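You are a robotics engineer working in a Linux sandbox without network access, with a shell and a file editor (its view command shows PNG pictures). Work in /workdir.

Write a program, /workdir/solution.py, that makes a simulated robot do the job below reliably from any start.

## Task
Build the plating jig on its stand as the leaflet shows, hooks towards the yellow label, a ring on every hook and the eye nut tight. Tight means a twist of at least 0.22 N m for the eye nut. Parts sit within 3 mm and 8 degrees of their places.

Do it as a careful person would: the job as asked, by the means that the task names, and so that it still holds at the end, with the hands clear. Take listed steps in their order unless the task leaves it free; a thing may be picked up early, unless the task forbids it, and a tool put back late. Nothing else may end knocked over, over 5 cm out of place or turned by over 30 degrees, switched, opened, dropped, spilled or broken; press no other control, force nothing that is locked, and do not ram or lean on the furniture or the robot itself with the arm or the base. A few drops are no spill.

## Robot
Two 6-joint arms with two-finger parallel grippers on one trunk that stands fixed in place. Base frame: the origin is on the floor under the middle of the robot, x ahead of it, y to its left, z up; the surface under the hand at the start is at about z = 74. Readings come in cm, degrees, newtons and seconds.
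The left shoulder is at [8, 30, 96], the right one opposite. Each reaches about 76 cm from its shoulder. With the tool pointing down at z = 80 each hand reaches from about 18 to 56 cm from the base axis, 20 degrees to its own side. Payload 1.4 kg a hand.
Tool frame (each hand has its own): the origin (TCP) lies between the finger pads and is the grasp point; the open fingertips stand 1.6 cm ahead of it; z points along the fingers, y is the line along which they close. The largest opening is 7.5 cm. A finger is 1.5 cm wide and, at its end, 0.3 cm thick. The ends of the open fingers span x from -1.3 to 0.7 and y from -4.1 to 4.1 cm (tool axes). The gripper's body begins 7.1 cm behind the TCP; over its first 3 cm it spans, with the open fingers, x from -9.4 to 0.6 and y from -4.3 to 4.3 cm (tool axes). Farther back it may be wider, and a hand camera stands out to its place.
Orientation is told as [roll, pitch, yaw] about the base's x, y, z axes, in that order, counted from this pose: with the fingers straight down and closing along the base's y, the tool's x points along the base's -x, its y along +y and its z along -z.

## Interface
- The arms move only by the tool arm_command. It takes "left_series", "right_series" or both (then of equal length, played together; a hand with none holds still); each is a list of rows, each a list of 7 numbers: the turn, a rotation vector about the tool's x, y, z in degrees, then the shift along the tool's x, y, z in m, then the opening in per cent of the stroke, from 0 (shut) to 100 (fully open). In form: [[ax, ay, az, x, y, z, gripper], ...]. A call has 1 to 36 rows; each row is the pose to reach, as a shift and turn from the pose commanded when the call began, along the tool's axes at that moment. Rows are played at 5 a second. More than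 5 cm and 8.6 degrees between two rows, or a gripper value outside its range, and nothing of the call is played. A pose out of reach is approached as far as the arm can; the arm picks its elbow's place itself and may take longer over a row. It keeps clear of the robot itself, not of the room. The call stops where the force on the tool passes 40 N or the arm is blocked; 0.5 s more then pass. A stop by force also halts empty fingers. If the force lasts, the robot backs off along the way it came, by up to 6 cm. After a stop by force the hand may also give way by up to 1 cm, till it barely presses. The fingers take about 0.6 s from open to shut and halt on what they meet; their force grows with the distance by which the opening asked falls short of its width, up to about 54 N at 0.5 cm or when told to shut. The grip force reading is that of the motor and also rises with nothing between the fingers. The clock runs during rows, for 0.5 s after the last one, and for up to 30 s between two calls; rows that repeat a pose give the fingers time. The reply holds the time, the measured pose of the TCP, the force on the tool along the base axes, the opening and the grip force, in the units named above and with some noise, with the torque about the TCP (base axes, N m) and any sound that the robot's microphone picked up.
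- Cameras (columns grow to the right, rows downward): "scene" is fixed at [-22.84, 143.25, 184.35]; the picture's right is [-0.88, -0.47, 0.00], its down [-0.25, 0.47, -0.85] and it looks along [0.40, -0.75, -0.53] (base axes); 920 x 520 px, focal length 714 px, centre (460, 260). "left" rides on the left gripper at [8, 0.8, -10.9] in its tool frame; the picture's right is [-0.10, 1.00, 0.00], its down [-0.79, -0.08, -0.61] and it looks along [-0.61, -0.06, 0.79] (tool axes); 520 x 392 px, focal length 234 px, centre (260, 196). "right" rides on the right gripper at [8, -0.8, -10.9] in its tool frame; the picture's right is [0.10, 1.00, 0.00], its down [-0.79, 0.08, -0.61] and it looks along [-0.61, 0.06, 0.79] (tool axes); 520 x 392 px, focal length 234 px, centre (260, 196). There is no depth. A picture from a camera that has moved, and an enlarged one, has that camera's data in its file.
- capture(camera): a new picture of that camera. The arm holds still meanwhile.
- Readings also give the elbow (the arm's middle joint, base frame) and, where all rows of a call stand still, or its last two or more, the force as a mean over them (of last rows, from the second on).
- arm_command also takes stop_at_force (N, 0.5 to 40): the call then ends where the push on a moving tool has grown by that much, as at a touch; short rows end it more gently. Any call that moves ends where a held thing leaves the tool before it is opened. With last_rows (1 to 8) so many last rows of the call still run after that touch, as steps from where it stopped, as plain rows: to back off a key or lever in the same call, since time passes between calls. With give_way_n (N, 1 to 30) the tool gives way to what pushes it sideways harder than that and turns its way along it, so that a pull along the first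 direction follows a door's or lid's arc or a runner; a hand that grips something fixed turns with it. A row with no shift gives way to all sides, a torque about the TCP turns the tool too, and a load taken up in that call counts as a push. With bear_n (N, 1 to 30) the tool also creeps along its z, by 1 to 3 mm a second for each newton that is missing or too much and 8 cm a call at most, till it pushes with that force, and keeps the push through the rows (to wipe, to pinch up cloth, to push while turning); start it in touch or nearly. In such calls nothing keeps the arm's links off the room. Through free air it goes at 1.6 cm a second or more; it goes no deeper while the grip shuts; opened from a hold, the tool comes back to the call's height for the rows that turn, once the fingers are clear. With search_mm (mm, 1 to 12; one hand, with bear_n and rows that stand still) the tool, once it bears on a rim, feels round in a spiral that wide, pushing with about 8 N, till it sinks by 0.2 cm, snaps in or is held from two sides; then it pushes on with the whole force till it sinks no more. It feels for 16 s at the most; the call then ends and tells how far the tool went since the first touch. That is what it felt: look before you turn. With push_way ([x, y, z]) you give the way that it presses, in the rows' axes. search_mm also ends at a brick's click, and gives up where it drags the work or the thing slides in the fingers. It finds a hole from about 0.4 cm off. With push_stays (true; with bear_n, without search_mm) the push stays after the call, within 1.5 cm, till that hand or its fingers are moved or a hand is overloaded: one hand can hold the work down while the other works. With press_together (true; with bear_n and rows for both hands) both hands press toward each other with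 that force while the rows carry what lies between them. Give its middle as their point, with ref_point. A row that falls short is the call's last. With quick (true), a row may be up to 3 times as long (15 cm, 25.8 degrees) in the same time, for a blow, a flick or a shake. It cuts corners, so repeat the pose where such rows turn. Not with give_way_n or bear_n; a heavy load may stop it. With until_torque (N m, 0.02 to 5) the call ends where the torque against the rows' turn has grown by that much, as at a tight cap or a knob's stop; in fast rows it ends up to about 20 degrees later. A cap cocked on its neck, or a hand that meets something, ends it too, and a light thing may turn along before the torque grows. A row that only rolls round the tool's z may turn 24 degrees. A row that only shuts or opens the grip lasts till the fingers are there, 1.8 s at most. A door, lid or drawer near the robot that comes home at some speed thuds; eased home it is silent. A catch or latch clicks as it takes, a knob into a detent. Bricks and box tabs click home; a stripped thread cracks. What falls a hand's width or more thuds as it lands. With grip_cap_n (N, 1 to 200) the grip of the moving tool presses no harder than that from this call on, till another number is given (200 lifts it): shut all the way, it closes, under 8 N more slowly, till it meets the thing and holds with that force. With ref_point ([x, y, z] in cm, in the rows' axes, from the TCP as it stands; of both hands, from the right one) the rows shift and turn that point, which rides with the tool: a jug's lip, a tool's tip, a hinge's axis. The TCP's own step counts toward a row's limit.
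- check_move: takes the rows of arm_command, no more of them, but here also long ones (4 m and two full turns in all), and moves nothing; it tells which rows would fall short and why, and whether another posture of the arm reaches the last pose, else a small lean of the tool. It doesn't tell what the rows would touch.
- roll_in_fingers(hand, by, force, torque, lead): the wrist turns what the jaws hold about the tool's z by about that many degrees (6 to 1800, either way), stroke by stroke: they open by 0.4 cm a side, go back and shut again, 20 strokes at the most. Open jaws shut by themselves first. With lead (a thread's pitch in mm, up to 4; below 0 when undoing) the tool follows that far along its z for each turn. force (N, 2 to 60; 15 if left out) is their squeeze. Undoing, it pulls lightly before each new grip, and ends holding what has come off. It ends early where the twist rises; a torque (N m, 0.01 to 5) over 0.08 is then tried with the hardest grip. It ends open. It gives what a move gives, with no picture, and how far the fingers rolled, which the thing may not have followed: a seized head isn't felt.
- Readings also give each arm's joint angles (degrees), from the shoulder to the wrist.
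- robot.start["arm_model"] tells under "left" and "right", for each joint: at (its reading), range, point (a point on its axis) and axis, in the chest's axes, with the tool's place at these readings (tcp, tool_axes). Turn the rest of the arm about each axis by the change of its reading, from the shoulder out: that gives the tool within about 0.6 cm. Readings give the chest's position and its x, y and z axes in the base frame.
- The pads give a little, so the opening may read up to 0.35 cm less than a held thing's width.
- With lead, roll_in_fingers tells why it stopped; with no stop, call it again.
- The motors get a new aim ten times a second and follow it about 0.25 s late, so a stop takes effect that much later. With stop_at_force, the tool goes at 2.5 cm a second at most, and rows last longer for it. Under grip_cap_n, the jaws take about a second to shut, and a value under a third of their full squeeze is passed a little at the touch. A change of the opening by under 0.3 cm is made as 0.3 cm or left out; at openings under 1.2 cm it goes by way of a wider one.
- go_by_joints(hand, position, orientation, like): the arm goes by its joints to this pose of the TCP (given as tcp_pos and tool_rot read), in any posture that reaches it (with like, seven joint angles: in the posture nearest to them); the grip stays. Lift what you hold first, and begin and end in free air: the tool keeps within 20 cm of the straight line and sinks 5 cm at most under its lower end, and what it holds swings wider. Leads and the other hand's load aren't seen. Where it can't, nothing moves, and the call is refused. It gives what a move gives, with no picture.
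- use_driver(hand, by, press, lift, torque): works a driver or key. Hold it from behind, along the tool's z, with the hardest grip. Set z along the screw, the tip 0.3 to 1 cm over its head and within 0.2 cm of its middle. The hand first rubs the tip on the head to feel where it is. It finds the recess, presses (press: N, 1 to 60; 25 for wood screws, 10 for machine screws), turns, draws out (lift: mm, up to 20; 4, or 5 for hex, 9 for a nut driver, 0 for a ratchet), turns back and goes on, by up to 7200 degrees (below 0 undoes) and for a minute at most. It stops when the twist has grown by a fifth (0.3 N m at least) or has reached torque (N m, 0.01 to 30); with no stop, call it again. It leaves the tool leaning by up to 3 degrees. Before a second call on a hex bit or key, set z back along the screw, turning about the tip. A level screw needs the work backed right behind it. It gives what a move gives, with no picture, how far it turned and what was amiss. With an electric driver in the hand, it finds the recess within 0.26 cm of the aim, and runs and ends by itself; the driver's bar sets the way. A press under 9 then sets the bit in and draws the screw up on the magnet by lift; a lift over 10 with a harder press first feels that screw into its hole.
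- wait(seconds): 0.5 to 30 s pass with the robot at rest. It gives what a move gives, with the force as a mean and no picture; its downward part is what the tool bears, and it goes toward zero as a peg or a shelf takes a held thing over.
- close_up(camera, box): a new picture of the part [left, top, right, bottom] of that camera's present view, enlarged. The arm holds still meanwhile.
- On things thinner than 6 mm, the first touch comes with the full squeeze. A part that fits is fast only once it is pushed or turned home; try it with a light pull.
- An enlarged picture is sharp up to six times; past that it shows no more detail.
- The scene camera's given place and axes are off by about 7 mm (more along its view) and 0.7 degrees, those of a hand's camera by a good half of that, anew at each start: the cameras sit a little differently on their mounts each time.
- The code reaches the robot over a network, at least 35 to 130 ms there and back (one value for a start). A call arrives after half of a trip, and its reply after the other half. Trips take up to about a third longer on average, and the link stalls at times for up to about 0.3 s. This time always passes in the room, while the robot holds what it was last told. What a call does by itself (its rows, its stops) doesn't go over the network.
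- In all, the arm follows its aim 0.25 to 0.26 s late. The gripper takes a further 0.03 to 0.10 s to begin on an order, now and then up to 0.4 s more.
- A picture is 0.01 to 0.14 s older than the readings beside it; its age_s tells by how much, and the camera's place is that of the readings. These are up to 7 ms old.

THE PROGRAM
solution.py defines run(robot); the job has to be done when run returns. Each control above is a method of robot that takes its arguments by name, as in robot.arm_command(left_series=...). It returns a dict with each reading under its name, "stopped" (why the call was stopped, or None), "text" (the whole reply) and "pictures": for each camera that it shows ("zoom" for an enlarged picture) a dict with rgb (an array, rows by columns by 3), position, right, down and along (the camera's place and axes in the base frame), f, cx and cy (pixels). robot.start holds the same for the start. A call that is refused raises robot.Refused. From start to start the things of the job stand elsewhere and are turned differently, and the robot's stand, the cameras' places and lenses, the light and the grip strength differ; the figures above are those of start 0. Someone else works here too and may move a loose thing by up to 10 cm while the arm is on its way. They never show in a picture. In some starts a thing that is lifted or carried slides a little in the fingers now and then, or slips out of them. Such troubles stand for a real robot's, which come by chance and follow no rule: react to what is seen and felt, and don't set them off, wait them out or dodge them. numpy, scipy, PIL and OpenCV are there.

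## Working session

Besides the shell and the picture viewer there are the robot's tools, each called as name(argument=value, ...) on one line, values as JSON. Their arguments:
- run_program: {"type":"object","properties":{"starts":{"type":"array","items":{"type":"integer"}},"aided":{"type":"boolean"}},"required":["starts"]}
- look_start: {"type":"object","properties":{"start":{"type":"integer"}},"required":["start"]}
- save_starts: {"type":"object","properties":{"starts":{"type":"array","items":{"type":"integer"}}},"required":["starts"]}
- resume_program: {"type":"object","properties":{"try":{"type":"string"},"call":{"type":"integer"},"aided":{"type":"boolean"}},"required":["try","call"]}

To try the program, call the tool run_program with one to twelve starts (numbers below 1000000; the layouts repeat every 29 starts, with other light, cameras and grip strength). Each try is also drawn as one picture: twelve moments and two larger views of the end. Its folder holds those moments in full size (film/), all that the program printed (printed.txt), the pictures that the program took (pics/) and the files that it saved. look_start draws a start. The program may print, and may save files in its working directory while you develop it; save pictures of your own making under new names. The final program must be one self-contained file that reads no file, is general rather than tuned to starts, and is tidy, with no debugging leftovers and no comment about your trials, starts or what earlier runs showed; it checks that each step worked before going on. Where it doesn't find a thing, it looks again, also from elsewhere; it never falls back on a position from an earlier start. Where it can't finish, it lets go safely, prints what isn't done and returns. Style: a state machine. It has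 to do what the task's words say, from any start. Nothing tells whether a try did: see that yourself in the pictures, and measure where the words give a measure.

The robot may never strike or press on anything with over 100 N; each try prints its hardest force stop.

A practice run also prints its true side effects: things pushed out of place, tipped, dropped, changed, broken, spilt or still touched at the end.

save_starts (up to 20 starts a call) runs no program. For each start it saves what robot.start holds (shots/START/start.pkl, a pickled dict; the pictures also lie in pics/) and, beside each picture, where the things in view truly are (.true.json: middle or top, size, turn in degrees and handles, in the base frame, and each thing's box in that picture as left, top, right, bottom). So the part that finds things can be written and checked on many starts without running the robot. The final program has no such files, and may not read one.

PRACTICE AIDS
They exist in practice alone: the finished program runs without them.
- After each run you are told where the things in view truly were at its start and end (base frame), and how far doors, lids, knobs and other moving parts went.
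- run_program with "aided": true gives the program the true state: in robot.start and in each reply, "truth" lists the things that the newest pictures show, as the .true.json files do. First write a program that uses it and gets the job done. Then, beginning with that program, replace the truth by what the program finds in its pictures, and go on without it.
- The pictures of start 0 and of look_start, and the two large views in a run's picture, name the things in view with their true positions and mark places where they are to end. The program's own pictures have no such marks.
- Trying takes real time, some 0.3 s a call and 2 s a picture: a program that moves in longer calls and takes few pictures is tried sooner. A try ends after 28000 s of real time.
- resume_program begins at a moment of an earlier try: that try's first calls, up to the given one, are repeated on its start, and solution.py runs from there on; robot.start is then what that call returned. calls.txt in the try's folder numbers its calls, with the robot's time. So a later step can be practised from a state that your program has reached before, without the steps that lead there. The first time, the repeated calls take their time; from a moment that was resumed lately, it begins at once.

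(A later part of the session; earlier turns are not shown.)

```bash
cd /workdir; cat src/d_hand.py
```

```text
# ---------------------------------------------------------------- moving an arm

STROKE = 7.5
PLAY = np.array([0.2, 0.03, 0.05, 0.06, 0.08, 0.18])
SOFTNESS = np.array([0.75, 0.8, 0.75, 5.4, 5.4, 5.4])
FRICTION = np.array([0.62, 0.27, 0.56, 0.81, 0.77, 0.94])
FRICTION_PER_TORQUE = np.array([0, 0.156, 0.11, 0.62, 1.3, 0])
OWN_WEIGHTS = ((2, (0, 0, 0), 7.0), (3, (0, 0, 0), 15.0), (6, (-HAND_OFFSET, 0, -10), 5.0))
LOAD_WEIGHTS = {"bar": 1.66, "nut": 0.6}
RUN_UP = np.array([0.5, 0.7, 0.8, 0.8, 0.7, 0.8])


def pose_from_reading(position, angles):
    roll, pitch, yaw = angles
    return shift(*position) @ turn("z", yaw) @ turn("y", pitch) @ turn("x", roll) @ DOWN


def camera_from_picture(picture):
    u, _, v = np.linalg.svd(np.array([picture["right"], picture["down"], picture["along"]]).T)
    return pose(u @ v, picture["position"])


def between(A, B, spacing=1.0):
    """Poses on the straight way from A to B, A left out."""
    distance, angle = apart(A, B)
    step, count = step_of(inverse(A) @ B), int(max(distance, angle / 3) / spacing) + 1
    return np.array([A @ nudge(step * k / count) for k in range(1, count + 1)])


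class Hand:
    """One arm. Its soft joints trail their aims by sag and friction, so the aims lead by as much.

    For each joint a local bias and the friction's scale are learnt as the arm moves.
    """

    def __init__(self, robot, belief, side):
        start = robot.start
        self.robot, self.belief, self.side, self.sign = robot, belief, side, SIDES[side]
        self.origin = shift(*start["chest position"]) @ shift(6, 30 * self.sign)
        read = pose_from_reading(start[side + "_tcp_pos"], start[side + "_tool_rot"])
        self.reading = joints_for(self.sign, inverse(self.origin) @ read)[0]
        self.joints, self.aim, self.heading = self.reading.copy(), self.reading.copy(), np.zeros(6)
        self.lag, self.lag_doubt = np.tile([0.0, 1.0], (6, 1)), np.tile(np.diag([0.15, 0.12]) ** 2, (6, 1, 1))
        camera = camera_from_picture(start["pictures"][side])
        self.mount = pose((inverse(read) @ camera)[:3, :3], (8.01, 0.784 * self.sign, -10.93))
        self.picture_shift = shift(*(read @ self.mount - camera)[:3, 3])
        self.base = Frame(belief, None, self.origin, spread(0.8, 1.0))
        self.linkage = Linkage(belief, self.base, self.sign, self.joints)
        self.tool = Frame(belief, self.linkage, np.eye(4), self.wobble())
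        self.camera = Frame(belief, self.tool, self.mount, spread(0.4, 0.5))
        self.opening = self.width = STROKE
        self.cast, self.wood_seen = np.zeros(3), 0
        self.load = self.hold = None
        self.reply, self.adrift, self.first_picture = start, False, start["pictures"][side]

    def wobble(self):
        """Covariance of the part of the tool's pose error that changes with every move."""
        T = self.linkage.world()
        effect = np.kron(np.eye(2), T[:3, :3].T) @ self.linkage.own_effect(T[:3, 3])
        return effect @ effect.T * math.radians(0.16) ** 2 + spread(0.09, 0.15)

    def pose(self):
        return self.tool.world()

    def frames(self, joints):
        """World frames of the links and of the tool at these joint angles."""
        frames = [self.base.T @ link for link in links(self.sign, joints + self.linkage.offsets)]
        return frames[:-1] + [frames[-1] @ self.tool.T]

    def solve(self, T):
        """Joint angles that truly bring the tool to T, and the degrees that they have to spare."""
        joints, spare = joints_for(self.sign, inverse(self.base.T) @ T @ inverse(self.tool.T))
        joints = joints - self.linkage.offsets
        return joints, np.minimum(spare, np.minimum(joints - LIMITS[:, 0], LIMITS[:, 1] - joints).min(-1) - 1.5)

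    def parts(self, joints=None):
        """Shapes and poses of the hand and the arm."""
        frames = self.frames(self.joints if joints is None else joints)
        return [(hand_shape(round(self.width, 1)), frames[-1])] + [(s, frames[k]) for k, s in LINK_SHAPES.items()]

    def bulk(self):
        """Generous balls round the arm, for the other one to keep out of: centres and radii."""
        frames = self.frames(self.joints)
        groups = [(frames[-1], np.array([(0, 0, -1, 5.0), (-4.4, 0, -7, 8.0), (-4.4, 0, -16, 4.5), (8, 0, -12, 3.0)])),
                  (frames[1], np.array([(0, 0, 0, 6.0), (0, 0, 7, 5.0)]))]
        groups += [(frames[k], balls) for k, balls in ARM_BALLS.items()]
        return np.vstack([np.c_[carry(T, balls[:, :3]), balls[:, 3] + 2.0] for T, balls in groups])

    def take_pose(self, read):
        reading = joints_for(self.sign, inverse(self.origin) @ read)[0]
        moved = np.linalg.norm(reading - self.reading)
        self.joints, self.reading = np.clip(self.joints, reading - PLAY, reading + PLAY), reading
        self.linkage.read(self.joints)
        if moved > 0.25:
            self.belief.fade(self.tool, math.exp(-moved / 25) * (1 - 0.15 * min(moved / 2, 1)), self.wobble())

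    def take(self, reply):
        self.reply, self.width = reply, reply[self.side + "_grip_width"]
        self.take_pose(pose_from_reading(reply[self.side + "_tcp_pos"], reply[self.side + "_tool_rot"]))

    def picture(self, box=None):
        reply = self.robot.capture(camera=self.side) if box is None else self.robot.close_up(camera=self.side, box=box)
        picture = reply["pictures"][self.side if box is None else "zoom"]
        self.take_pose(self.picture_shift @ camera_from_picture(picture) @ inverse(self.mount))
        return View(picture, self.camera, self.cast)

    def order(self, control, **arguments):
        try:
            self.take(getattr(self.robot, control)(**arguments))
        except self.robot.Refused as refusal:
            raise Trouble(f"a move was refused: {refusal}") from refusal

    def play(self, aims, **options):
        """Plays joint aims as rows; says whether they all ran."""
        poses = list(links(self.sign, np.vstack([self.aim, aims]))[-1])
        rows = poses[:1]
        for T in poses[1:]:
            distance, angle = apart(rows[-1], T)
            rows += [T] if distance < 4.8 and angle < 8.2 else list(between(rows[-1], T, 2.5))
        for first in range(0, len(rows) - 1, 36):
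            steps = [step_of(inverse(rows[first]) @ T) for T in rows[first + 1:first + 37]]
            series = [[*np.degrees(step[3:]).tolist(), *(step[:3] / 100).tolist(), self.opening / STROKE * 100]
                      for step in steps]
            self.order("arm_command", **{self.side + "_series": series}, **options)
            self.aim = joints_for(self.sign, rows[first + len(steps)])[0]
            if self.reply["stopped"] or "out of reach" in self.reply["text"]:
                self.adrift = True
                if self.reply["stopped"] or np.abs(self.aim - self.reading).max() > 3:
                    self.aim, self.heading = self.reading.copy(), np.zeros(6)
                    self.check_load()
                    return False
        self.check_load()
        return True

    def anchor(self):
        """After a stop the commanded pose is known only roughly; this sets it to the present pose."""
        if self.adrift:
            position, angles = (self.reply[self.side + name] for name in ("_tcp_pos", "_tool_rot"))
            self.order("go_by_joints", hand=self.side, position=position, orientation=angles,
                       like=self.reply[self.side + "_joint angles"])
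            self.aim = joints_for(self.sign, inverse(self.origin) @ pose_from_reading(position, angles))[0]
            self.adrift, self.heading = False, np.zeros(6)

    def check_load(self):
        if self.load is not None and (self.width < 0.08 or "left the tool" in (self.reply["stopped"] or "")):
            thing, self.load = self.load, None
            thing.lose(thing.world())
            raise Trouble(f"the {thing.kind} slipped out")

    def schedule(self, path, pace):
        """Joint goals, one a row, that start and end gently; pace 1 is about 17 cm a second."""
        path = np.vstack([np.linspace(a, b, int(np.abs(b - a).max() / 3) + 2)[:-1] for a, b in zip(path, path[1:])]
                         + [path[-1:]])
        tools = links(self.sign, path)[-1]
        spans = [max(d / 3.5, a / 6.5) for d, a in map(apart, tools, tools[1:])]
        clock = np.r_[0, np.cumsum(np.maximum(spans, np.abs(np.diff(path, axis=0)).max(1) / 7))]
        count = int(clock[-1] / pace + 2.3 * min(1.0, math.sqrt(clock[-1] / pace))) + 1
        speeds = np.minimum(np.minimum(np.arange(count) + 1, count - np.arange(count) - 0.4) / 3, 1)
        return np.array([np.interp(np.cumsum(speeds) / speeds.sum() * clock[-1], clock, q) for q in path.T]).T

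    def steer(self, goals, free=True, press=0.0, **options):
        """Plays joint goals, pressing down with so many newtons. Only free moves teach the lags."""
        weight, centre = (0.0, np.zeros(3)) if self.load is None else (
            LOAD_WEIGHTS.get(self.load.kind, 0.2), self.load.T[:3, 3])
        own, extra = (moments(self.sign, goals, each) for each in (OWN_WEIGHTS, [(6, centre, weight - press)]))
        sags, bands = SOFTNESS * (extra + 0.04 * own), FRICTION + FRICTION_PER_TORQUE * np.abs(own + extra)
        before, keep = self.joints, math.exp(-np.linalg.norm(goals[-1] - self.joints) / 30)
        self.lag[:, 0] *= keep
        self.lag_doubt = self.lag_doubt * np.outer([keep, 1], [keep, 1]) + np.diag([0.15 ** 2 * (1 - keep ** 2), 1e-5])
        aims, turned_at = [], before
        for goal, sag, band in zip(goals, sags, bands):
            moving = np.abs(goal - turned_at) > 0.1
            self.heading = np.where(moving, np.sign(goal - turned_at), self.heading)
            turned_at = np.where(moving, goal, turned_at)
            aims.append(goal + sag + self.lag[:, 0] + self.heading * band * self.lag[:, 1])
        ran = self.play(np.clip(aims + aims[-1:], LIMITS[:, 0] + 0.5, LIMITS[:, 1] - 0.5), **options)
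        slid = np.minimum(np.abs(self.joints - before), np.abs(goals[-1] - goals[-5:][0]) / 0.7) > RUN_UP
        for k in np.flatnonzero(slid) if ran and free else []:
            self.learn_lag(k, np.array([1, self.heading[k] * bands[-1, k]]), self.aim[k] - self.joints[k] - sags[-1, k])
        return ran

    def learn_lag(self, joint, row, lag):
        doubt = self.lag_doubt[joint]
        gain = doubt @ row / (row @ doubt @ row + 0.18 ** 2)
        self.lag[joint] += gain * np.clip(lag - row @ self.lag[joint], -0.6, 0.6)
        doubt -= np.outer(gain, row @ doubt)

    def follow(self, path, pace=1.0, free=True, **options):
        return self.steer(self.schedule(np.vstack([self.joints, path]), pace), free, **options)

    def trace(self, poses, pace=0.5, free=True, **options):
        path, spare = self.solve(np.asarray(poses))
        if spare.min() < -1.0:
            raise Trouble("a pose is out of reach")
        return self.follow(path, pace, free, **options)

    def line(self, T, pace=0.5, free=True, **options):
        return self.trace(between(self.pose(), T), pace, free, **options)

    def miss(self, T):
        return self.pose()[:3, 3] - T[:3, 3]

    def settle(self, T, away, tolerances, attempts=2):
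        """While T is missed, backs off and comes again with every joint sliding, so that the lags repeat."""
        for attempt in range(attempts):
            if np.linalg.norm(self.miss(T) / tolerances) < 1 + 0.25 * attempt:
                return
            goal = self.solve(T)[0]
            back = self.solve(shift(*away) @ T)[0] - goal
            back = np.where(np.abs(back) > RUN_UP, back, np.copysign(RUN_UP, back + 0.1))
            self.steer(goal + np.array([0.7, 1, 1, 1, 0.7, 0.4, 0.15, 0, 0])[:, None] * back, free=False)
            self.lag[:, 0] += 0.7 * np.clip(goal - self.joints, -0.6, 0.6)

    def stir_round(self, T, radius, press):
        """Presses down at T while circling and wagging, so that the load finds its way in."""
        phase = np.arange(14) * math.pi / 3.5
        size = radius * np.minimum(np.arange(14) + 1, 14 - np.arange(14)).clip(0, 3) / 3
        centre = shift(*self.load.world()[:3, 3])
        wag = centre @ turn("z", 8 * size * np.sin(0.6 * phase)) @ inverse(centre)
        poses = shift(size * np.cos(phase), size * np.sin(phase)) @ wag @ T
        self.steer(self.solve(np.concatenate([poses, [T]]))[0], free=False, press=press)

    def grip(self, opening, rows=2, **options):
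        self.opening = opening
        self.play([self.aim] * rows, **options)
        return self.width
```

```bash
cd /workdir; cat src/e_bench.py
```

```text
# ---------------------------------------------------------------- finding things

ON_TABLE = spread(0.7, 0.7, 0, 0, 0, 8.0)
LEVEL = spread(0, 0, 0.04, 0.15, 0.15, 0)
ANYWHERE = spread(4.0, 4.0, 0, 0, 0, 5.0)
FIXED = spread(0.4, 0.4, 0.05, 0.1, 0.1, 0.7)
IN_SLOT = spread(0.15, 0.08, 0.04, 2.0, 5.0, 2.0)
GUESSED = {"rack": spread(0.4, 0.4, 0, 0, 0, 2.5), "leaflet": spread(1.5, 3.0, 0.5, 0.5, 2.0, 5.0),
           "nut": spread(0.7, 0.7, 0, 0, 0, 24.0)}
WANTED = {"stand": 1, "leaflet": 1, "tube": 3, "bar": 3, "nut": 1, "washer": 1, "rack": 1}
LEAST_LIKENESS = {"rack": 0.15, "leaflet": 0.4, **dict.fromkeys(RING_KINDS, 0.5)}
FACING_ROBOT = ("stand", "leaflet", "rack")
PROPPED_UP = spread(0.3, 0.3, 0.4, 8.0, 8.0, 0)
TIP_ALLOWANCE = 0.5
PARKED = np.array([-30.0, -45, 120, 72, 90, 0])


def resting(kind, fallen=False):
    """Poses in which a kind of thing rests on a level at z = 0."""
    flat = [shift(z=0.21) @ turn("y", 90)]
    upright = {"tube": [shift(z=TUBE_LENGTH / 2)], "washer": [shift(z=WASHER_HEIGHT / 2)]}
    toppled = {"tube": [shift(z=1.4) @ turn("x", 90)], "nut": [shift(z=1.2) @ turn("y", 101)],
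               "bar": [shift(z=HUB_HEIGHT) @ turn("x", 180), shift(z=1.4) @ turn("y", 90)]}
    poses = flat if kind in RING_KINDS else upright.get(kind, [np.eye(4)])
    return poses + toppled.get(kind, []) if fallen else poses


def hook_evidence(view, T):
    """How clearly bare metal shows where the hooks of a bar at T would be, and not beside them."""
    points = np.array([[(x, place + aside, z) for place in HOOK_PLACES for x, z in HOOK_PROFILE[1:4]]
                       for aside in (0, -1.0, 1.0)])
    metal = lookup(view.paint_map("steel", 1), view.project(carry(T, points)))
    return np.mean(metal[0] - metal[1:].mean(0))


def unexplained(view, pixels, known):
    """Those of the pixels that look at the table's level, with no known thing in the way."""
    ground = view.on_level(pixels, TABLE)
    pixels = pixels[(ground[:, 0] > 15) & (np.linalg.norm(ground - view.eye, axis=1) < 150)]
    for shape, T in known:
        pixels = pixels[np.isinf(first_hits(view, pixels, shape, T)).all(1)]
    return pixels


class Template:
    """Points on a resting thing that show its paints, and points beside it that should not."""

    steps = (1.0, 0.6, 0.4, 0.25, 0.15, 0)

    def __init__(self, kind, rest):
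        self.kind, self.rest = kind, rest
        parts = [(SHAPES[ring], T) for ring, T in RING_SLOTS[::-1]] if kind == "rack" else [(SHAPES[kind], rest)]
        inner, paints = [], []
        for shape, T in parts:
            for points, paint in shape.pieces:
                count = 1 if paint == "mirror" else int(6 + np.ptp(points, axis=0).max())
                mix = RANDOM.dirichlet(np.full(len(points), 0.12 if count > 1 else 50), count)
                inner += list(carry(T, 0.9 * mix @ points + 0.1 * points.mean(0)))
                paints += ["steel" if paint == "mirror" else paint] * count
            if shape.wire:
                line = carry(T, shape.wire[0][::3])
                line = line[line[:, 2] > 2.6] if kind == "rack" else line
                inner, paints = inner + list(line), paints + [shape.wire[2]] * len(line)
        self.inner, self.paints = np.array(inner), np.array(paints)
        self.source = np.repeat(np.arange(len(inner)), 12)
        room = 0.4 + parts[0][0].slim
        outer = self.inner[self.source] + RANDOM.normal(size=(len(self.source), 3)) * room * [1.5, 1.5, 0.5]
        distance = np.min([shape.distance(carry(inverse(T), outer)) for shape, T in parts], 0)
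        beside = RANDOM.permutation(np.flatnonzero((distance > 0.7 * room) & (outer[:, 2] > 0)))[:len(inner) + 20]
        self.outer, self.source = outer[beside], self.source[beside]

    def likeness(self, view, places):
        """How well the picture matches at each place: x, y and yaw on the table."""
        T = shift(places[:, 0], places[:, 1], TABLE) @ turn("z", places[:, 2])
        inner, outer = view.project(carry(T, self.inner)), view.project(carry(T, self.outer))
        score = np.zeros(len(places))
        for paint in set(self.paints):
            image, own = view.paint_map(paint, 1), self.paints == paint
            weight = 0.25 if paint == "steel" and self.kind == "bar" else 1.0
            seen = (lookup(image, inner[:, own]) * view.inside(inner[:, own], 0)).mean(1)
            score += weight * (seen - lookup(image, outer[:, own[self.source]]).mean(1))
        if self.kind in FACING_ROBOT:
            return score / len(set(self.paints))
        return score * (0.4 + 0.6 * ramp(lookup(view.paint_map("table", 8), outer).mean(1), 0.1, 0.4))

    def seeds(self, view, known):
        """Places that would explain pixels of the first paint."""
        paint = self.paints[0]
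        shown = view.paint_map(paint, 1) > 0.5
        if self.kind not in FACING_ROBOT:
            shown &= view.paint_map(paint, 16) < 0.7
        pixels = unexplained(view, RANDOM.permutation(np.argwhere(shown))[:6000, ::-1] + 0.5, known)
        if len(pixels) < 5:
            return np.zeros((0, 3))
        _, cell, crowd = np.unique(pixels // 12, axis=0, return_inverse=True, return_counts=True)
        chance = (0.1 + lookup(view.paint_map("table", 16), pixels[None])[0]) / crowd[cell.ravel()] ** 0.7
        pixels = RANDOM.choice(pixels, 2500, p=chance / chance.sum())
        anchors = RANDOM.choice(self.inner[self.paints == paint], len(pixels))
        widest = {"stand": 12, "rack": 12, "leaflet": 35}.get(self.kind, 180)
        yaws = RANDOM.uniform(-widest, widest, len(pixels))
        middles = view.on_level(pixels, TABLE + anchors[:, 2:]) - carry(turn("z", yaws), anchors[:, None])[:, 0]
        return np.c_[middles[:, :2], yaws]

    def guesses(self, view, known):
        """Likely poses, best first, where no known thing shows."""
        places, sway = self.seeds(view, known), 40 / SHAPES[self.kind].radius
        for size in self.steps if len(places) else ():
            score = self.likeness(view, places) - (places[:, 0] < 15) - (places[:, 0] > 95)
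            places, score, best = places[np.argsort(-score)], np.sort(score)[::-1], []
            while len(places) and len(best) < 8 and score[0] > 0.15:
                best.append(places[0])
                far = np.linalg.norm(places[:, :2] - places[0, :2], axis=1) > 2.0
                places, score = places[far], score[far]
            if not best:
                return []
            places = np.repeat(best, 80, 0) + RANDOM.normal(size=(80 * len(best), 3)) * size * [1, 1, sway]
            if self.kind == "bar":
                places[::3, 2] += 180
            places = np.vstack([best, places])
            if size == 0:
                good = self.likeness(view, np.array(best)) > LEAST_LIKENESS.get(self.kind, 0.28)
                return [shift(x, y, TABLE) @ turn("z", yaw) @ self.rest for x, y, yaw in np.array(best)[good]]
        return []


class RingTemplate(Template):
    """A lying ring mirrors its surroundings; it is told by the sharp edges on both sides of its wire."""

    steps = (0.2, 0.12, 0.06, 0)

    def __init__(self, kind, rest):
        self.kind, self.rest, self.line = kind, rest, carry(rest, SHAPES[kind].wire[0][::3])

    def seeds(self, view, known):
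        pixels = unexplained(view, block(*(np.arange(12.0, size - 12, 4) for size in view.size), (0,))[:, :2], known)
        middles = view.on_level(pixels, TABLE)[:, :2]
        yaws = range(0, 120, 12) if self.kind == "triangle ring" else [0]
        places = [np.c_[middles, np.full(len(middles), yaw)] for yaw in yaws if len(middles)]
        return np.vstack([np.zeros((0, 3))] + [each[np.argsort(-self.likeness(view, each))[:200]] for each in places])

    def likeness(self, view, places):
        points = carry(shift(places[:, 0], places[:, 1], TABLE) @ turn("z", places[:, 2]), self.line)
        pixels, depth = view.project(points), np.maximum(view.local(points)[..., 2:], 2)
        normals = unit(np.roll(pixels, 1, 1) - np.roll(pixels, -1, 1))[..., ::-1] * [-1, 1]
        half = normals * SHAPES[self.kind].wire[1] * view.focal / depth
        return np.mean([view.inside(rim) / (1 + (view.edge_distance(rim, normals) / 2) ** 2)
                        for rim in (pixels + half, pixels - half)], (0, 2))


class LeafletTemplate(Template):
    """The leaflet is told by its foot: paper above, table before it, and no paper beside it."""

    def __init__(self, kind, rest):
        self.kind, self.rest, lean = kind, rest, turn("y", 30)
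        self.inner = carry(lean, block((0,), np.linspace(-19.5, 19.5, 27), (0.6, 2.0)))
        self.paints = np.full(len(self.inner), "paper")
        self.face = carry(lean, block((0,), (-20, -10, 0, 10, 20), np.linspace(3, 29, 8)))
        self.beside = carry(lean, block((0,), (-23, 23), np.linspace(1, 12, 6)))
        self.before = block((-1.5,), np.linspace(-19.5, 19.5, 27), (0,))

    def likeness(self, view, places):
        T = shift(places[:, 0], places[:, 1], TABLE) @ turn("z", places[:, 2])

        def shown(points, paint):
            pixels = view.project(carry(T, points))
            return lookup(view.paint_map(paint, 4), pixels) * view.inside(pixels, 0)

        foot = shown(self.inner, "paper").reshape(len(T), -1, 2).mean(2) * shown(self.before, "table")
        return foot.mean(1) + 0.4 * (shown(self.face, "paper").mean(1) - shown(self.beside, "paper").mean(1))


@lru_cache(maxsize=None)
def templates(kind, fallen):
    style = RingTemplate if kind in RING_KINDS else LeafletTemplate if kind == "leaflet" else Template
    return [style(kind, rest) for rest in resting(kind, fallen)]


class Bench:
    """The two hands, the things on the table, and looking and moving among them.

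    While a ring changes hands, giver holds the true shapes of the giving arm, so that the other can come close.
    """

    def __init__(self, robot):
        self.belief, self.things, self.giver, self.edges = Belief(), [], [], None
        self.surveyed = False
        self.hands = [Hand(robot, self.belief, side) for side in SIDES]
        self.chest = shift(*robot.start["chest position"]) @ shift(6)
        for hand in self.hands:
            view = View(hand.first_picture, hand.camera, hand.cast)
            self.learn_cast(hand, view)
            self.fit_fingers(hand, view)

    def other(self, hand):
        return self.hands[hand is self.hands[0]]

    def all_of(self, kind):
        return [thing for thing in self.things if thing.kind == kind and not thing.lost]

    def solids(self, *left_out):
        return [(thing.shape, thing.world()) for thing in self.things if not thing.lost and thing not in left_out]

    def hiders(self, *left_out):
        return self.solids(*left_out) + [part for hand in self.hands for part in hand.parts()]

    def known(self, fallen):
        """Shapes that explain what a picture shows; a fallen part may lie on the rack or on the stand's plate."""
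        stands, racks = (self.all_of(kind) * fallen for kind in ("stand", "rack"))
        return self.hiders(*stands, *racks) + [(POST, stand.world()) for stand in stands]

    # ------------------------------------------------------------ looking

    def learn_cast(self, hand, view):
        seen, cast = colour_cast(view)
        if seen > hand.wood_seen:
            hand.wood_seen, hand.cast, view.cast, view.maps = seen, cast, cast, {}

    def fit_fingers(self, hand, view):
        shape, T = hand.parts()[0]
        fit = Fit(view, shape, T, self.solids(), self.belief.relative(hand.tool, hand.camera, T[:3, 3])[1])
        if fit.quality > 0.7 and fit.surprise < 25:
            self.belief.absorb(hand.tool, hand.camera, fit)

    def trial(self, view, thing):
        view.refresh()
        T = thing.world()
        return Fit(view, thing.shape, T, self.hiders(thing), self.belief.relative(thing, view.frame, T[:3, 3])[1])

    def fit(self, view, thing, least=0.5, fewest=14):
        """Fits a thing in a picture, with its slack if need be, and takes a good fit in.

        Returns whether the fit was good, or None if too little of the thing shows.
        """
        saved = self.belief.covariance.copy()
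        for share in (0, 1):
            thing.stir(share)
            for hand in self.hands:
                self.belief.loosen(hand.tool, hand.wobble() * 3 * share * (view.frame is hand.camera))
            thing.last_fit = fit = self.trial(view, thing)
            if fit.count >= fewest and fit.quality > max(least, 0.6 * (thing.kind in RING_KINDS)) and fit.surprise < 20:
                for frame in (thing, thing.parent):
                    if getattr(frame, "guessed", False):
                        self.belief.loosen(frame, in_own_axes(ANYWHERE, pose(frame.T[:3, :3], (0, 0, 0))))
                        frame.guessed = False
                self.belief.absorb(thing, view.frame, fit)
                return True
        self.belief.covariance = saved
        return False if fit.count >= fewest else None

    def zoom_box(self, hand, points, margin):
        """The part of a hand's picture that holds the points with a margin in cm; None if that is all of it."""
        view = View(hand.first_picture, hand.camera, hand.cast)
        pixels = view.project(points)
        pad = margin * view.focal / np.maximum(view.local(points)[:, 2:], 5)
        low, high = np.clip((pixels - pad).min(0), 0, view.size), np.clip((pixels + pad).max(0), 0, view.size)
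        size = view.size * max(((high - low) / view.size).max(), 1 / 5)
        corner = np.clip((low + high - size) / 2, 0, view.size - size)
        return None if size[0] > 0.85 * view.size[0] else np.r_[corner, corner + size].round().astype(int).tolist()

    def look(self, hand, things, points=None, margin=1.2):
        """One enlarged picture of the things (or of these points), and for each whether it was there."""
        if points is None:
            points = np.vstack([thing.corners() for thing in things])
        view = hand.picture(self.zoom_box(hand, points, margin))
        return [self.fit(view, thing) for thing in things]

    def missing(self):
        counts = dict(WANTED, **{kind: 4 for kind in RING_KINDS if self.all_of("rack")})
        return [kind for kind, count in counts.items() if len(self.all_of(kind)) < count]

    def scan(self, hand, points, fallen):
        """A wide picture refits what is known and is searched for what is missing; rings need a closer one."""
        wide = hand.picture()
        self.learn_cast(hand, wide)
        for thing in self.all_of("stand") + self.all_of("bar") + self.all_of("tube"):
            thing.stir(0.15)
            self.fit(wide, thing, 0.7, 40)
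        for kind in self.missing():
            view = hand.picture(self.zoom_box(hand, points, 9.0)) if kind in RING_KINDS else wide
            for template in templates(kind, fallen):
                view.refresh()
                guesses = template.guesses(view, self.known(fallen)) if kind in self.missing() else []
                for seen in [inverse(view.camera) @ T for T in guesses[:5]]:
                    if kind in self.missing():
                        self.try_guess(hand, view, template, hand.camera.world() @ seen, fallen)

    def try_guess(self, hand, view, template, T, fallen):
        """Accepts a guessed thing if its outline fits, also in an enlarged picture, and if it has room."""
        view.refresh()
        kind, rest = template.kind, template.rest
        ground = T @ inverse(rest)
        levels = TABLE + np.array([0, RACK_FLOOR, PLATE_TOP, RACK_TOP] if fallen else [0])
        places = [shift(*view.on_level(view.project(ground[:3, 3]), level)) @ turn("z", azimuth_of(ground[:, 0])) @ rest
                  for level in levels]
        T = next((place for place in places if not self.crowded(kind, place)), None)
        if T is None:
            return
        propped = T is not places[0]
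        doubt, slack = (in_own_axes(each + propped * PROPPED_UP, rest)
                        for each in (LEVEL + GUESSED.get(kind, ON_TABLE), ON_TABLE))
        saved, known = self.belief.snapshot(), list(self.things)
        twins = [thing for thing in self.all_of(kind) if thing.parent is None and apart(thing.world(), T)[0] < 4]
        thing = twins[0] if twins else Thing(self.belief, kind, None, T, doubt)
        thing.put(None, T, doubt, FIXED if kind in FACING_ROBOT else slack)
        thing.guessed, thing.propped = True, propped
        self.things += [] if twins else [thing]
        found = self.confirm_rack(hand, thing) if kind == "rack" else self.confirm(hand, view, thing)
        if not found or (not propped and self.crowded(kind, thing.world(), thing)):
            self.things = known
            self.belief.restore(saved)

    def crowded(self, kind, T, *left_out):
        """Whether a thing at T would stand in another."""
        balls = np.array([[0, 0, 0.3, 0.8]]) if kind in FACING_ROBOT else load_balls(kind)
        return any((shape.distance(carry(inverse(place) @ T, balls[:, :3])) - balls[:, 3]).min() < -0.3
                   for shape, place in self.solids(*left_out))

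    def confirm(self, hand, view, thing):
        view.refresh()
        T = thing.world()
        if thing.kind in FACING_ROBOT:
            return self.fit(view, thing, 0.65, 60)
        shown, whole = (len(outline(view, thing.shape, T, others, 2.0)[0]) for others in (self.hiders(thing), []))
        if shown < 0.7 * whole or view.inside(view.project(carry(T, thing.shape.corners)), 0).mean() < 0.8:
            return False
        if whole > 100 and self.trial(view, thing).quality < 0.45:
            return False
        view = hand.picture(self.zoom_box(hand, carry(T, thing.shape.corners), 1.2))
        if thing.kind == "bar":
            seen = self.trial(view, thing).pose
            lead = hook_evidence(view, seen) - hook_evidence(view, seen @ turn("z", 180))
            if abs(lead) < 0.15:
                return False
            thing.T = T @ turn("z", 180 * (lead < 0))
        return self.fit(view, thing, 0.62)

    def confirm_rack(self, hand, rack):
        rings = [Thing(self.belief, kind, rack, slot, IN_SLOT) for kind, slot in RING_SLOTS[::-1]]
        self.things += rings
        seen = self.look(hand, rings)
        return all(seen[:4]) and sum(map(bool, seen)) >= 9

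    # ------------------------------------------------------------ keeping clear

    def clearance(self, hand, joints, opening=None, left_out=(), loaded=False, alone=False):
        """Least room, up to 3 cm, round arm and hand (and load, if asked) at each set of joint angles."""
        frames = hand.frames(np.atleast_2d(joints))
        balls = hand_balls(hand.sign)
        if loaded and hand.load is not None:
            carried = load_balls(hand.load.kind)
            balls = np.vstack([balls, np.c_[carry(hand.load.T, carried[:, :3]), carried[:, 3:]]])
        opening = np.reshape(max(hand.width, hand.opening) if opening is None else opening, (-1, 1, 1))
        centres = carry(frames[-1], balls[:, :3]) + opening / 2 * balls[:, 5:] * frames[-1][:, None, :3, 1]
        centres = np.concatenate([centres] + [carry(frames[k], part[:, :3]) for k, part in ARM_BALLS.items()], 1)
        sizes = np.vstack([balls[:, 3:5]] + [part[:, 3:5] for part in ARM_BALLS.values()]).sum(1)
        radii = np.broadcast_to(sizes, centres.shape[:2])
        room = np.minimum(centres[..., 2] - TABLE - radii + TIP_ALLOWANCE * (sizes < 0.25), 3.0)
        low, high = centres.min((0, 1)) - 9, centres.max((0, 1)) + 9
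        still = self.solids(hand.load, *left_out) + [(CHEST, self.chest)] + self.unknown_space()
        for (shape, T), reach in [(each, radii) for each in still] + [(each, radii + 0.6) for each in self.giver]:
            corners = carry(T, shape.corners)
            if np.all(corners.max(0) > low) and np.all(corners.min(0) < high):
                local = carry(inverse(T), centres)
                near = (np.abs(local - shape.middle) - shape.corners[-1] + shape.middle).max(-1) < reach + room
                if near.any():
                    room[near] = np.minimum(room[near], shape.distance(local[near]) - reach[near])
        if not (alone or self.giver):
            theirs = self.other(hand).bulk()
            gaps = (cdist(centres.reshape(-1, 3), theirs[:, :3]) - theirs[:, 3]).min(1)
            room = np.minimum(room, gaps.reshape(room.shape) - radii)
        return room.min(1)

    def unknown_space(self):
        """Room that may hold tall things which have not been found yet."""
        depth = 41 if not self.all_of("stand") else 58 if not self.all_of("leaflet") else None
        fog = [] if depth is None else [(FOG, shift(depth, 0, TABLE))]
        return [] if self.surveyed else fog + [(MIST, shift(z=TABLE))]

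    def route(self, hand, goal, margin=1.5):
        """Waypoints in joint angles to the goal: the shortest free way on a random map."""
        def room(joints):
            return self.clearance(hand, joints, loaded=True)

        ends = np.array([hand.joints, goal])
        at_ends = room(ends)

        def free(a, b):
            way = np.linspace(a, b, int(np.abs(b - a) @ [1, 1, 0.8, 0.5, 0.4, 0.25] / 1.2) + 2)
            needed = np.minimum((at_ends - 0.15 + 0.08 * cdist(way, ends)).min(1), margin)
            return np.all(room(way) >= needed)

        if free(*ends):
            return ends[1:]
        for width in (12, 20, 35, 50):
            nodes = ends[0] + RANDOM.uniform(-0.1, 1.1, (120, 1)).clip(0, 1) * (ends[1] - ends[0])
            nodes += width * (RANDOM.normal(size=(120, 6)) * RANDOM.uniform(0.4, 1.2, (120, 1)) - [0, 0.5, 0, 0, 0, 0])
            reachable = hand.solve(hand.frames(nodes)[-1])[1] > 3
            nodes = np.vstack([ends, nodes[reachable & (np.abs(nodes[:, 0]) < 100) & (nodes[:, 2] > 25)]])
            nodes = nodes[(room(nodes) > margin + 0.5) | (np.arange(len(nodes)) < 2)]
            lengths = cdist(*[nodes * [1, 1, 0.8, 0.6, 0.6, 0.4]] * 2) + 10
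            lengths[0, 1] = lengths[1, 0] = 0
            checked = set()
            for _ in range(80):
                total, before = shortest_path(lengths, indices=1, return_predecessors=True)
                if np.isinf(total[0]):
                    break
                way = [0]
                while way[-1] != 1:
                    way.append(before[way[-1]])
                for a, b in zip(way, way[1:]):
                    if (a, b) not in checked and not free(nodes[a], nodes[b]):
                        lengths[a, b] = lengths[b, a] = 0
                        break
                    checked.add((a, b))
                else:
                    return nodes[way[1:]]
        return None

    def make_room(self, hand, poses):
        """Parks the other hand if it is in the way at any of these tool poses."""
        joints = hand.solve(np.asarray(poses))[0]
        if np.any(self.clearance(hand, joints, loaded=True) < self.clearance(hand, joints, loaded=True, alone=True)):
            self.park(self.other(hand))

    def travel(self, hand, T, insist=True):
        """Takes a hand to T through free air; if it insists, the other hand gives way."""
        hand.anchor()
        goal, spare = hand.solve(T)
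        if spare < 0:
            raise Trouble("a pose is out of reach")
        path = self.route(hand, goal)
        if path is None and insist and not self.giver:
            self.park(self.other(hand))
            path = self.route(hand, goal)
        if path is None:
            raise Trouble("there is no free way")
        if not hand.follow(path, 1.0 if hand.load is None else 0.8):
            raise Trouble(f"the arm was stopped: {hand.reply['stopped']}")

    def park(self, hand):
        if np.abs(PARKED - hand.joints).max() > 5:
            self.travel(hand, hand.frames(PARKED)[-1], insist=False)

    def go_and_see(self, hand, points, distances, elevations, azimuths=None, left_out=(), alone=False):
        """Takes a camera to the nearest free place from which the points show; says whether there is one."""
        count, target = 400, points.mean(0)
        if azimuths is None:
            azimuths = azimuth_of(target - hand.origin[:3, 3]) + np.array([-50, 50])
        limits = np.array([azimuths, elevations, distances], float)
        azimuth, elevation, distance = RANDOM.uniform(*limits.T, (count, 3)).T
        eyes = target - (turn("z", azimuth) @ turn("y", elevation))[:, :3, 0] * distance[:, None]
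        poses = shift(*eyes.T) @ pointing(azimuth, 68 - elevation) @ shift(*-hand.camera.T[:3, 3])
        blockers = self.solids(*left_out) + ([] if alone else self.other(hand).parts())

        def shows(eye, shapes):
            depths = [shape.depths(carry(inverse(T), eye), (points - eye) @ T[:3, :3]).min(1) for shape, T in shapes]
            return np.mean(np.min(depths + [np.ones(len(points))], 0) > 0.97) > 0.7

        view = View(hand.first_picture, hand.camera, hand.cast)
        sight = target - view.eye
        now = azimuth_of(sight), -math.degrees(math.asin(unit(sight)[2])), np.linalg.norm(sight)
        if (np.all(np.abs(now - limits.mean(1)) < np.ptp(limits, axis=1) / 2 + 3) and view.local(target)[2] > 0
                and view.inside(view.project(points), 30).all() and shows(view.eye, blockers + hand.parts())):
            return True
        joints, spare = hand.solve(poses)
        usable = np.flatnonzero(spare > 5)
        usable = usable[np.argsort(np.abs(joints[usable] - hand.joints).max(1))][:100]
        for k in usable[self.clearance(hand, joints[usable], alone=alone) > 2.5] if len(usable) else []:
            if shows(eyes[k], blockers):
                try:
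                    if alone:
                        self.make_room(hand, [poses[k]])
                    self.travel(hand, poses[k], insist=alone)
                except Trouble as trouble:
                    print(f"going to look: {trouble}")
                    return False
                return True
        return False
```

```bash
cd /workdir; cat src/f_plan.py
```

```text
# ---------------------------------------------------------------- grasps, places and plans

STAND_OFF, GAPE, LET_GO, LIFT = 4.0, 2.0, 1.3, 3.0
WIDE_GAPE, NUT_PILOT = 5.4, 0.65
NUT_SEAT = STUD_FOOT + WASHER_HEIGHT
Hold = namedtuple("Hold", "pose width cost lifts shallow", defaults=(True, False))
Plan = namedtuple("Plan", "hand thing grasp hold berth")


def hold(point, azimuth, pitch, spot, width, cost=0.0, lifts=True):
    """A grasp, in the thing's frame, that brings a spot (x, z) of the tool to the point."""
    return Hold(shift(*point) @ pointing(azimuth, pitch) @ shift(-spot[0], 0, -spot[1]), width, cost, lifts)


def low_tip(pitch):
    """The spot of the fingertip that comes nearest to the table."""
    return 0.6 * min(pitch / 30, 1), 1.6


def bar_holds():
    """By the hub from the hooks' side, to build with; by the hub otherwise, to turn; by an arm or hook, to drag."""
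    holds = [hold((-0.55 * side, 0, 0.25 + 1.17 * math.sin(math.radians(pitch))), 90 - 90 * side, pitch,
                  (-0.55, 1.6), 2.8, 0.2) for side in (1, -1) for pitch in (30, 44, 47, 50, 53)]
    for azimuth in (90, -90):
        holds += [hold((0, 0, 0.3), azimuth, pitch, low_tip(pitch), 2.8) for pitch in (0, 15, 30, 45)]
        holds += [hold((0, y, 0.3), azimuth, pitch, low_tip(pitch), 1.04, 0.5, False)
                  for y in (-9.5, -6.5, 6.5, 9.5) for pitch in (15, 30, 45)]
    return holds + [hold((-2.6, y, 0.05), 0, pitch, low_tip(pitch), 0.56, 1.0, False)
                    for y in HOOK_PLACES for pitch in (35, 50)]


def nut_holds():
    """By the eye, flat or across; by the collar, for a nut that has toppled."""
    holds = [hold((0, 0, EYE_CENTRE), azimuth, pitch, (0, 0.2), width, cost)
             for azimuth, width, cost in ((90, 0.7, 0), (0, 3.4, 1.5)) for pitch in (25, 40, 48, 54, 57)]
    return holds + [hold((0, 0, 0.9), azimuth, pitch, (0, 1.1), 2.4, 2.5)
                    for azimuth in (0, 90) for pitch in (52, 58, 64)]


def ring_holds(kind):
    """Pinches of the wire: skewed about it, leaning along it, and more or less deep between the fingers."""
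    line, thickness, _ = SHAPES[kind].wire
    places = (-0.7, 0, 0.7) if kind == "triangle ring" else (0,)
    upright = itertools.product(places, range(-45, 46, 15), range(-60, 61, 20), (0.75, 1.0))
    skewed = itertools.product((0,), (-90, -75, -60, 60, 75, 90), (-45, -25, 0, 25, 45), (0.9, 1.35))
    holds = []
    for along, twist, lean, depth in itertools.chain(upright, skewed):
        T = (turn("x", 180) @ shift(0, along, -line[:, 2].min()) @ turn("y", twist) @ pointing(90, lean)
             @ shift(0.1, 0, -depth))
        if hand_shape(2 * thickness + 0.35).distance(carry(inverse(T), line)).min() > thickness - 0.02:
            cost = (twist / 60) ** 2 + (lean / 110) ** 2 + 1.2 * (depth - 0.75)
            holds.append(Hold(T, 2 * thickness, cost, shallow=depth > 1.2))
    return holds


HOLDS = {
    "tube": [hold((0, 0, z), 0, pitch, (0, 0.9), 2.8) for pitch in (0, 25, 45, 52, 58, 64) for z in (1.0, 1.5)],
    "bar": bar_holds(),
    "washer": [hold((0, 0, -WASHER_HEIGHT / 2), 0, pitch, low_tip(pitch), 2.8, pitch / 100)
               for pitch in (0, 20, 35, 42, 50, 55)],
    "nut": nut_holds(),
    **{kind: ring_holds(kind) for kind in RING_KINDS},
}


@lru_cache(maxsize=None)
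def symmetries(kind):
    """Turns after which a thing looks the same."""
    if kind in RING_KINDS:
        spins, flip = turn("x", np.arange(0, 360, 120 if kind == "triangle ring" else 15)), turn("z", 180)
    elif kind in ("tube", "washer"):
        spins, flip = turn("z", np.arange(0, 360, 12)), turn("x", 180)
    else:
        return turn("z", [0, 180] if kind == "nut" else [0])
    return np.concatenate([spins, spins @ flip])


class Berth:
    """A place for a thing on an anchor (None: the table), the poses that will do there, and the way in.

    The way is a list of moves of the goal in the anchor's frame, from the stand-off to where the hand lets go.
    """

    def __init__(self, kind, anchor, rest, way, slack):
        self.kind, self.anchor, self.rest, self.way, self.slack = kind, anchor, rest, way, slack
        self.goals, self.costs, self.thing = rest @ symmetries(kind), 0.0, None

    def base(self):
        return np.eye(4) if self.anchor is None else self.anchor.world()

    def place(self):
        return self.base() @ self.rest


class PostBerth(Berth):
    """A place on the post, at a level above the table; entry is the rise at which the part clears the stud."""

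    def __init__(self, kind, stand, level):
        self.entry = STUD_TOP - level
        way = shift(z=np.r_[self.entry + 1.8, np.linspace(self.entry, 0, int(self.entry / 5) + 2)])
        super().__init__(kind, stand, shift(z=level - SHAPES[kind].corners[0, 2]), way,
                         spread(0.05, 0.05, 0.1, 1.5, 1.5, 2.5))
        if kind == "nut":
            self.goals, self.slack = self.rest @ turn("z", np.arange(0, 360, 5)), spread(0.03, 0.03, 0.2, 0.7, 0.7, 15)


class HookBerth(Berth):
    """A ring's place on a hook; the ring may come in swung a little about the hook's dip."""

    def __init__(self, kind, bar, place):
        line, thickness, _ = SHAPES[kind].wire
        drop = 2.0 if kind == "triangle ring" else math.sqrt((line[0, 1] - thickness) ** 2 - 0.28 ** 2)
        way = shift([-3.3, -2.0, -1.1, 0, 0], 0, [drop + 0.72, drop + 0.72, drop + 0.68, drop + 0.1, 0.2])
        self.dip, swings = shift(DIP_X, place, DIP_Z), np.array([0, -7, 7, -14, 14])
        super().__init__(kind, bar, self.dip @ shift(z=-drop), way, spread(0.25, 0.1, 0.08, 4, 3, 8))
        self.goals = ((self.dip @ turn("y", swings) @ shift(z=-drop))[:, None] @ symmetries(kind)).reshape(-1, 4, 4)
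        self.costs = np.repeat((swings / 11) ** 2, len(symmetries(kind)))


def post_berths(stand):
    """The places on the post, from the bottom up; the nut's is where it starts on the thread."""
    berths, level = [], PLATE_TOP
    for kind in ("tube", "bar") * 3 + ("washer",):
        berths.append(PostBerth(kind, stand, level))
        level += np.ptp(SHAPES[kind].corners[:, 2])
    return berths + [PostBerth("nut", stand, STUD_TOP - NUT_PILOT)]


def table_berth(kind, rest, way=shift(z=[LIFT, 0.05])):
    return Berth(kind, None, rest, way, in_own_axes(ON_TABLE + LEVEL, pose(rest[:3, :3], (0, 0, 0))))


def lift_for(thing):
    """How far a thing is raised once it is gripped."""
    return {"hand": 0.0, "bar": 0.5}.get(thing.support(), LIFT)


class Planner:
    """Rates grasps by the joints' spare travel and the room round the hand; below zero means impossible.

    With a whim above zero the holds are rated partly by chance, so that a step that failed is tried another way.
    """

    def __init__(self, bench):
        self.bench, self.whim = bench, 0.0

    def rate(self, hand, stages, costs, left_out=()):
        """Score of each candidate; a stage holds their tool poses and openings at one moment."""
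        least_spare, least_room = (3, 0.2) if hand.load is None else (1, 0.05)
        alive, spare, joints = np.flatnonzero(np.isfinite(costs)), np.full(len(costs), 25.0), []
        for tools, _ in stages:
            joints.append(np.zeros((len(costs), 6)))
            joints[-1][alive], left = hand.solve(tools[alive])
            spare[alive] = np.minimum(spare[alive], left)
            alive = alive[spare[alive] > least_spare]
        ease = 15 + 1.5 * np.sqrt(np.maximum(spare, 0) / 25) - costs
        alive = alive[np.argsort(-ease[alive] + RANDOM.uniform(0, 1, len(alive)))][:700]
        room = np.full(len(costs), 1.5)
        for (_, openings), angles in zip(stages, joints):
            if len(alive):
                found = self.bench.clearance(hand, angles[alive], openings[alive], left_out, alone=True)
                room[alive] = np.minimum(room[alive], found)
                alive = alive[room[alive] > least_room]
        score = np.full(len(costs), -np.inf)
        score[alive] = ease[alive] + 1.2 * np.log(room[alive])
        return score

    def picks(self, hand, thing, T, wanted=True, dragging=False):
        """For each hold, the score of the best way to take the thing at T, and that grasp."""
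        holds = HOLDS[thing.kind]
        grasps = symmetries(thing.kind) @ np.array([hold.pose for hold in holds])[:, None]
        tools = (shift(z=0.4 * thing.propped) @ T @ grasps).reshape(-1, 4, 4)
        apt = np.array([(hold.lifts or dragging) and (thing.parent is None or not hold.shallow) for hold in holds])
        costs = [hold.cost for hold in holds] + RANDOM.uniform(0, self.whim, len(holds))
        costs, widths = (np.repeat(each, grasps.shape[1])
                         for each in (np.where(apt & wanted, costs, np.inf), [hold.width for hold in holds]))
        stages = [(tools @ shift(z=-STAND_OFF * share), widths + GAPE) for share in (0, 0.5, 1)]
        stages.append((shift(z=0 if dragging else lift_for(thing)) @ tools, widths))
        score = self.rate(hand, stages, costs, [thing]).reshape(len(holds), -1)
        return score.max(1), grasps[np.arange(len(holds)), score.argmax(1)]

    def places(self, hand, berth, holds, wanted=True, left_out=()):
        """For each hold, the score of the best way into the berth, and that goal."""
        goals = (berth.goals @ np.array([hold.pose for hold in holds])[:, None]).reshape(-1, 4, 4)
        widths = np.repeat([hold.width for hold in holds], len(berth.goals))
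        costs = np.where(wanted, np.zeros(len(holds)), np.inf)[:, None] + berth.costs + np.zeros(len(berth.goals))
        way = berth.base() @ berth.way
        last = way[-1] @ goals
        stages = [(last, widths + LET_GO)] + [(move @ goals, widths) for move in way[:-1]]
        stages.append((last @ shift(z=-STAND_OFF), widths + LET_GO))
        score = self.rate(hand, stages, costs.ravel(), left_out).reshape(len(holds), -1)
        return score.max(1), berth.goals[score.argmax(1)]

    def deliver(self, hand, berths):
        """The best of the berths for what a hand holds, and the goal there; None if it can reach none."""
        held = [hand.hold._replace(pose=inverse(hand.load.T))]
        options = [(*self.places(hand, berth, held), berth) for berth in berths]
        options = [(score[0], berth, goals[0]) for score, goals, berth in options if score[0] > 0]
        return max(options, key=lambda option: option[0])[1:] if options else None

    def plan(self, things, berths):
        """A plan that takes one of the things to one of the berths, or a step nearer to that."""
        ways = [partial(self.direct, things, berths)] if things else []
        if berths[0].kind in RING_KINDS:
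            ways += [partial(self.fetch, thing, berths[0]) for thing in things]
        else:
            ways += [partial(self.relay, thing, berths[0]) for thing in things]
            ways += [partial(self.drag, thing) for thing in things if thing.kind == "bar"]
        return next(filter(None, (way() for way in ways)), None)

    def direct(self, things, berths):
        """A plan that takes one of the things to one of the berths and leaves good plans for the other berths."""
        holds = HOLDS[berths[0].kind]
        scores, plans = np.full((len(berths), max(len(things), len(berths))), -100.0), {}
        for hand in self.bench.hands:
            picks = [self.picks(hand, thing, thing.world()) for thing in things]
            wanted = np.any([np.isfinite(score) for score, _ in picks], 0)
            for row, berth in enumerate(berths if wanted.any() else []):
                placing = self.places(hand, berth, holds, wanted, things if len(things) == 1 else ())[0]
                for column, (picking, grasps) in enumerate(picks):
                    best = np.argmax(picking + placing)
                    if picking[best] + placing[best] > scores[row, column]:
                        scores[row, column] = picking[best] + placing[best]
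                        plans[row, column] = Plan(hand, things[column], grasps[best], holds[best], berth)
        pairs = [pair for pair in zip(*linear_sum_assignment(-scores)) if pair in plans]
        return plans[max(pairs, key=scores.__getitem__)] if pairs else None

    def fetch(self, thing, berth):
        """A plan that takes the thing with the best hold there is, whether or not that suits the berth."""
        options = [(*self.picks(hand, thing, thing.world()), hand) for hand in self.bench.hands]
        score, grasps, hand = max(options, key=lambda option: option[0].max())
        best = score.argmax()
        return Plan(hand, thing, grasps[best], HOLDS[thing.kind][best], berth) if score[best] > 0 else None

    def handover(self, giver, berths):
        """Joint angles at which a hand best holds out its ring, and the plan of the hand that takes it."""
        bench, ring, taker = self.bench, giver.load, self.bench.other(giver)
        holds = HOLDS[ring.kind]
        ends = np.array([self.places(taker, berth, holds, left_out=[ring])[0] for berth in berths])
        lows, highs = (32, -10, TABLE + 12, -30, 20, -100), (48, 10, TABLE + 30, 100, 100, 100)
        x, y, z, inward, pitch, roll = RANDOM.uniform(lows, highs, (600, 6)).T
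        joints, spare = giver.solve(shift(x, y, z) @ pointing(-giver.sign * inward, pitch, roll))
        joints = joints[spare > 12]
        joints, options = joints[bench.clearance(giver, joints, loaded=True, alone=True) > 2.5], []
        for count, angles in enumerate(joints[:40]):
            bench.giver = giver.parts(angles) + [(CAMERA, giver.frames(angles)[-1])]
            onward = ends.max(0) if count < 25 and np.isfinite(ends).any() else np.zeros(len(holds))
            picking, grasps = self.picks(taker, ring, giver.frames(angles)[-1] @ ring.T, np.isfinite(onward))
            best = np.argmax(picking + onward)
            plan = Plan(taker, ring, grasps[best], holds[best], berths[ends[:, best].argmax()])
            options += [(picking[best] + onward[best], angles, plan)] if picking[best] > 0 else []
            if len(options) >= 6:
                break
        bench.giver = []
        return max(options, key=lambda option: option[0])[1:] if options else None

    def swing(self, nut):
        """The hand, pitch and middle azimuth that best allow a quarter turn round the nut's eye."""
        eye, options = carry(nut.world(), (0, 0, EYE_CENTRE)), []
        pitches, asides = (grid.ravel() for grid in np.meshgrid(np.arange(35, 76, 5), np.arange(-20, 21, 10)))
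        for hand in self.bench.hands:
            middles = asides + azimuth_of(eye - hand.origin[:3, 3])
            stages = [(shift(*eye) @ pointing(middles + aside, pitches), np.full(len(pitches), WIDE_GAPE))
                      for aside in (-50, 0, 50)]
            score = self.rate(hand, stages, np.abs(pitches - 55) / 100, [nut])
            options.append((score.max(), hand, pitches[score.argmax()], middles[score.argmax()]))
        return max(options, key=lambda option: option[0])[1:]

    def free_spots(self, thing, count, rest=None):
        """Resting poses with room round them, on the part of the table where the parts were seen."""
        rest, balls, edges = resting(thing.kind)[0] if rest is None else rest, load_balls(thing.kind), self.bench.edges
        places = RANDOM.uniform([25, -35, -180], [65, 65, 180], (60 * count, 3))
        places = places[np.argsort(np.linalg.norm(places[:, :2] - thing.world()[:2, 3], axis=1)
                                   * RANDOM.uniform(0.3, 1, len(places)))]
        spots = shift(*places[:, :2].T, TABLE) @ turn("z", places[:, 2]) @ rest
        points = carry(spots, balls[:, :3])
        room = 4 - (points[..., :2] @ edges[:, :2].T + edges[:, 2]).max(2)
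        for shape, T in self.bench.solids(thing):
            room = np.minimum(room, shape.distance(carry(inverse(T), points).reshape(-1, 3)).reshape(room.shape))
        return spots[(room - balls[:, 3]).min(1) > 3.0][:count]

    def aside(self, hand):
        """A berth on the table for what a hand holds: in its resting pose if that can be, else as it is held."""
        thing, balls = hand.load, load_balls(hand.load.kind)
        tilted = pose(thing.world()[:3, :3], (0, 0, 0))
        as_held = shift(z=(balls[:, 3] - carry(tilted, balls[:, :3])[:, 2]).max()) @ tilted
        for rest in (None, as_held):
            for spot in self.free_spots(thing, 60, rest):
                berth = table_berth(thing.kind, spot)
                if self.deliver(hand, [berth]):
                    return berth
        return None

    def relay(self, thing, berth):
        """A plan that sets the thing down where a hand can then take it to the berth."""
        holds, hands = HOLDS[thing.kind], self.bench.hands
        picks = [self.picks(hand, thing, thing.world()) for hand in hands]
        ends = [self.places(hand, berth, holds, left_out=[thing])[0] for hand in hands]
        if not (np.isfinite(ends).any() and np.isfinite([score for score, _ in picks]).any()):
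            return None
        options = []
        for spot in self.free_spots(thing, 150):
            onward = max((self.picks(hand, thing, spot, np.isfinite(end))[0] + end).max()
                         for hand, end in zip(hands, ends))
            for hand, (picking, grasps) in zip(hands, picks) if onward > 0 else []:
                stop = table_berth(thing.kind, spot)
                total = picking + self.places(hand, stop, holds, np.isfinite(picking), [thing])[0]
                best = total.argmax()
                if total[best] > 0:
                    options.append((onward + total[best], Plan(hand, thing, grasps[best], holds[best], stop)))
            if len(options) >= 6:
                break
        return max(options, key=lambda option: option[0])[1] if options else None

    def drag(self, thing):
        """A plan that pulls a far thing along the table towards the robot."""
        holds, T, balls = HOLDS[thing.kind], thing.world(), load_balls(thing.kind)
        for length, aside, hand in itertools.product((12, 7, 4), (0, 25, -25), self.bench.hands):
            picking, grasps = self.picks(hand, thing, T, dragging=True)
            pull = length * turn("z", azimuth_of(hand.origin[:3, 3] - T[:3, 3]) + aside)[:3, 0]
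            stop = table_berth(thing.kind, shift(*pull) @ T, shift(*np.outer(-pull, [0.6, 0.3, 0])))
            swept = carry(stop.way @ stop.rest, balls[:, :3]).reshape(-1, 3)
            if min(shape.distance(carry(inverse(place), swept)).min() for shape, place in self.bench.solids(thing)) > 2:
                total = picking + self.places(hand, stop, holds, np.isfinite(picking), [thing])[0]
                if total.max() > 0:
                    return Plan(hand, thing, grasps[total.argmax()], holds[total.argmax()]._replace(lifts=False), stop)
        return None
```

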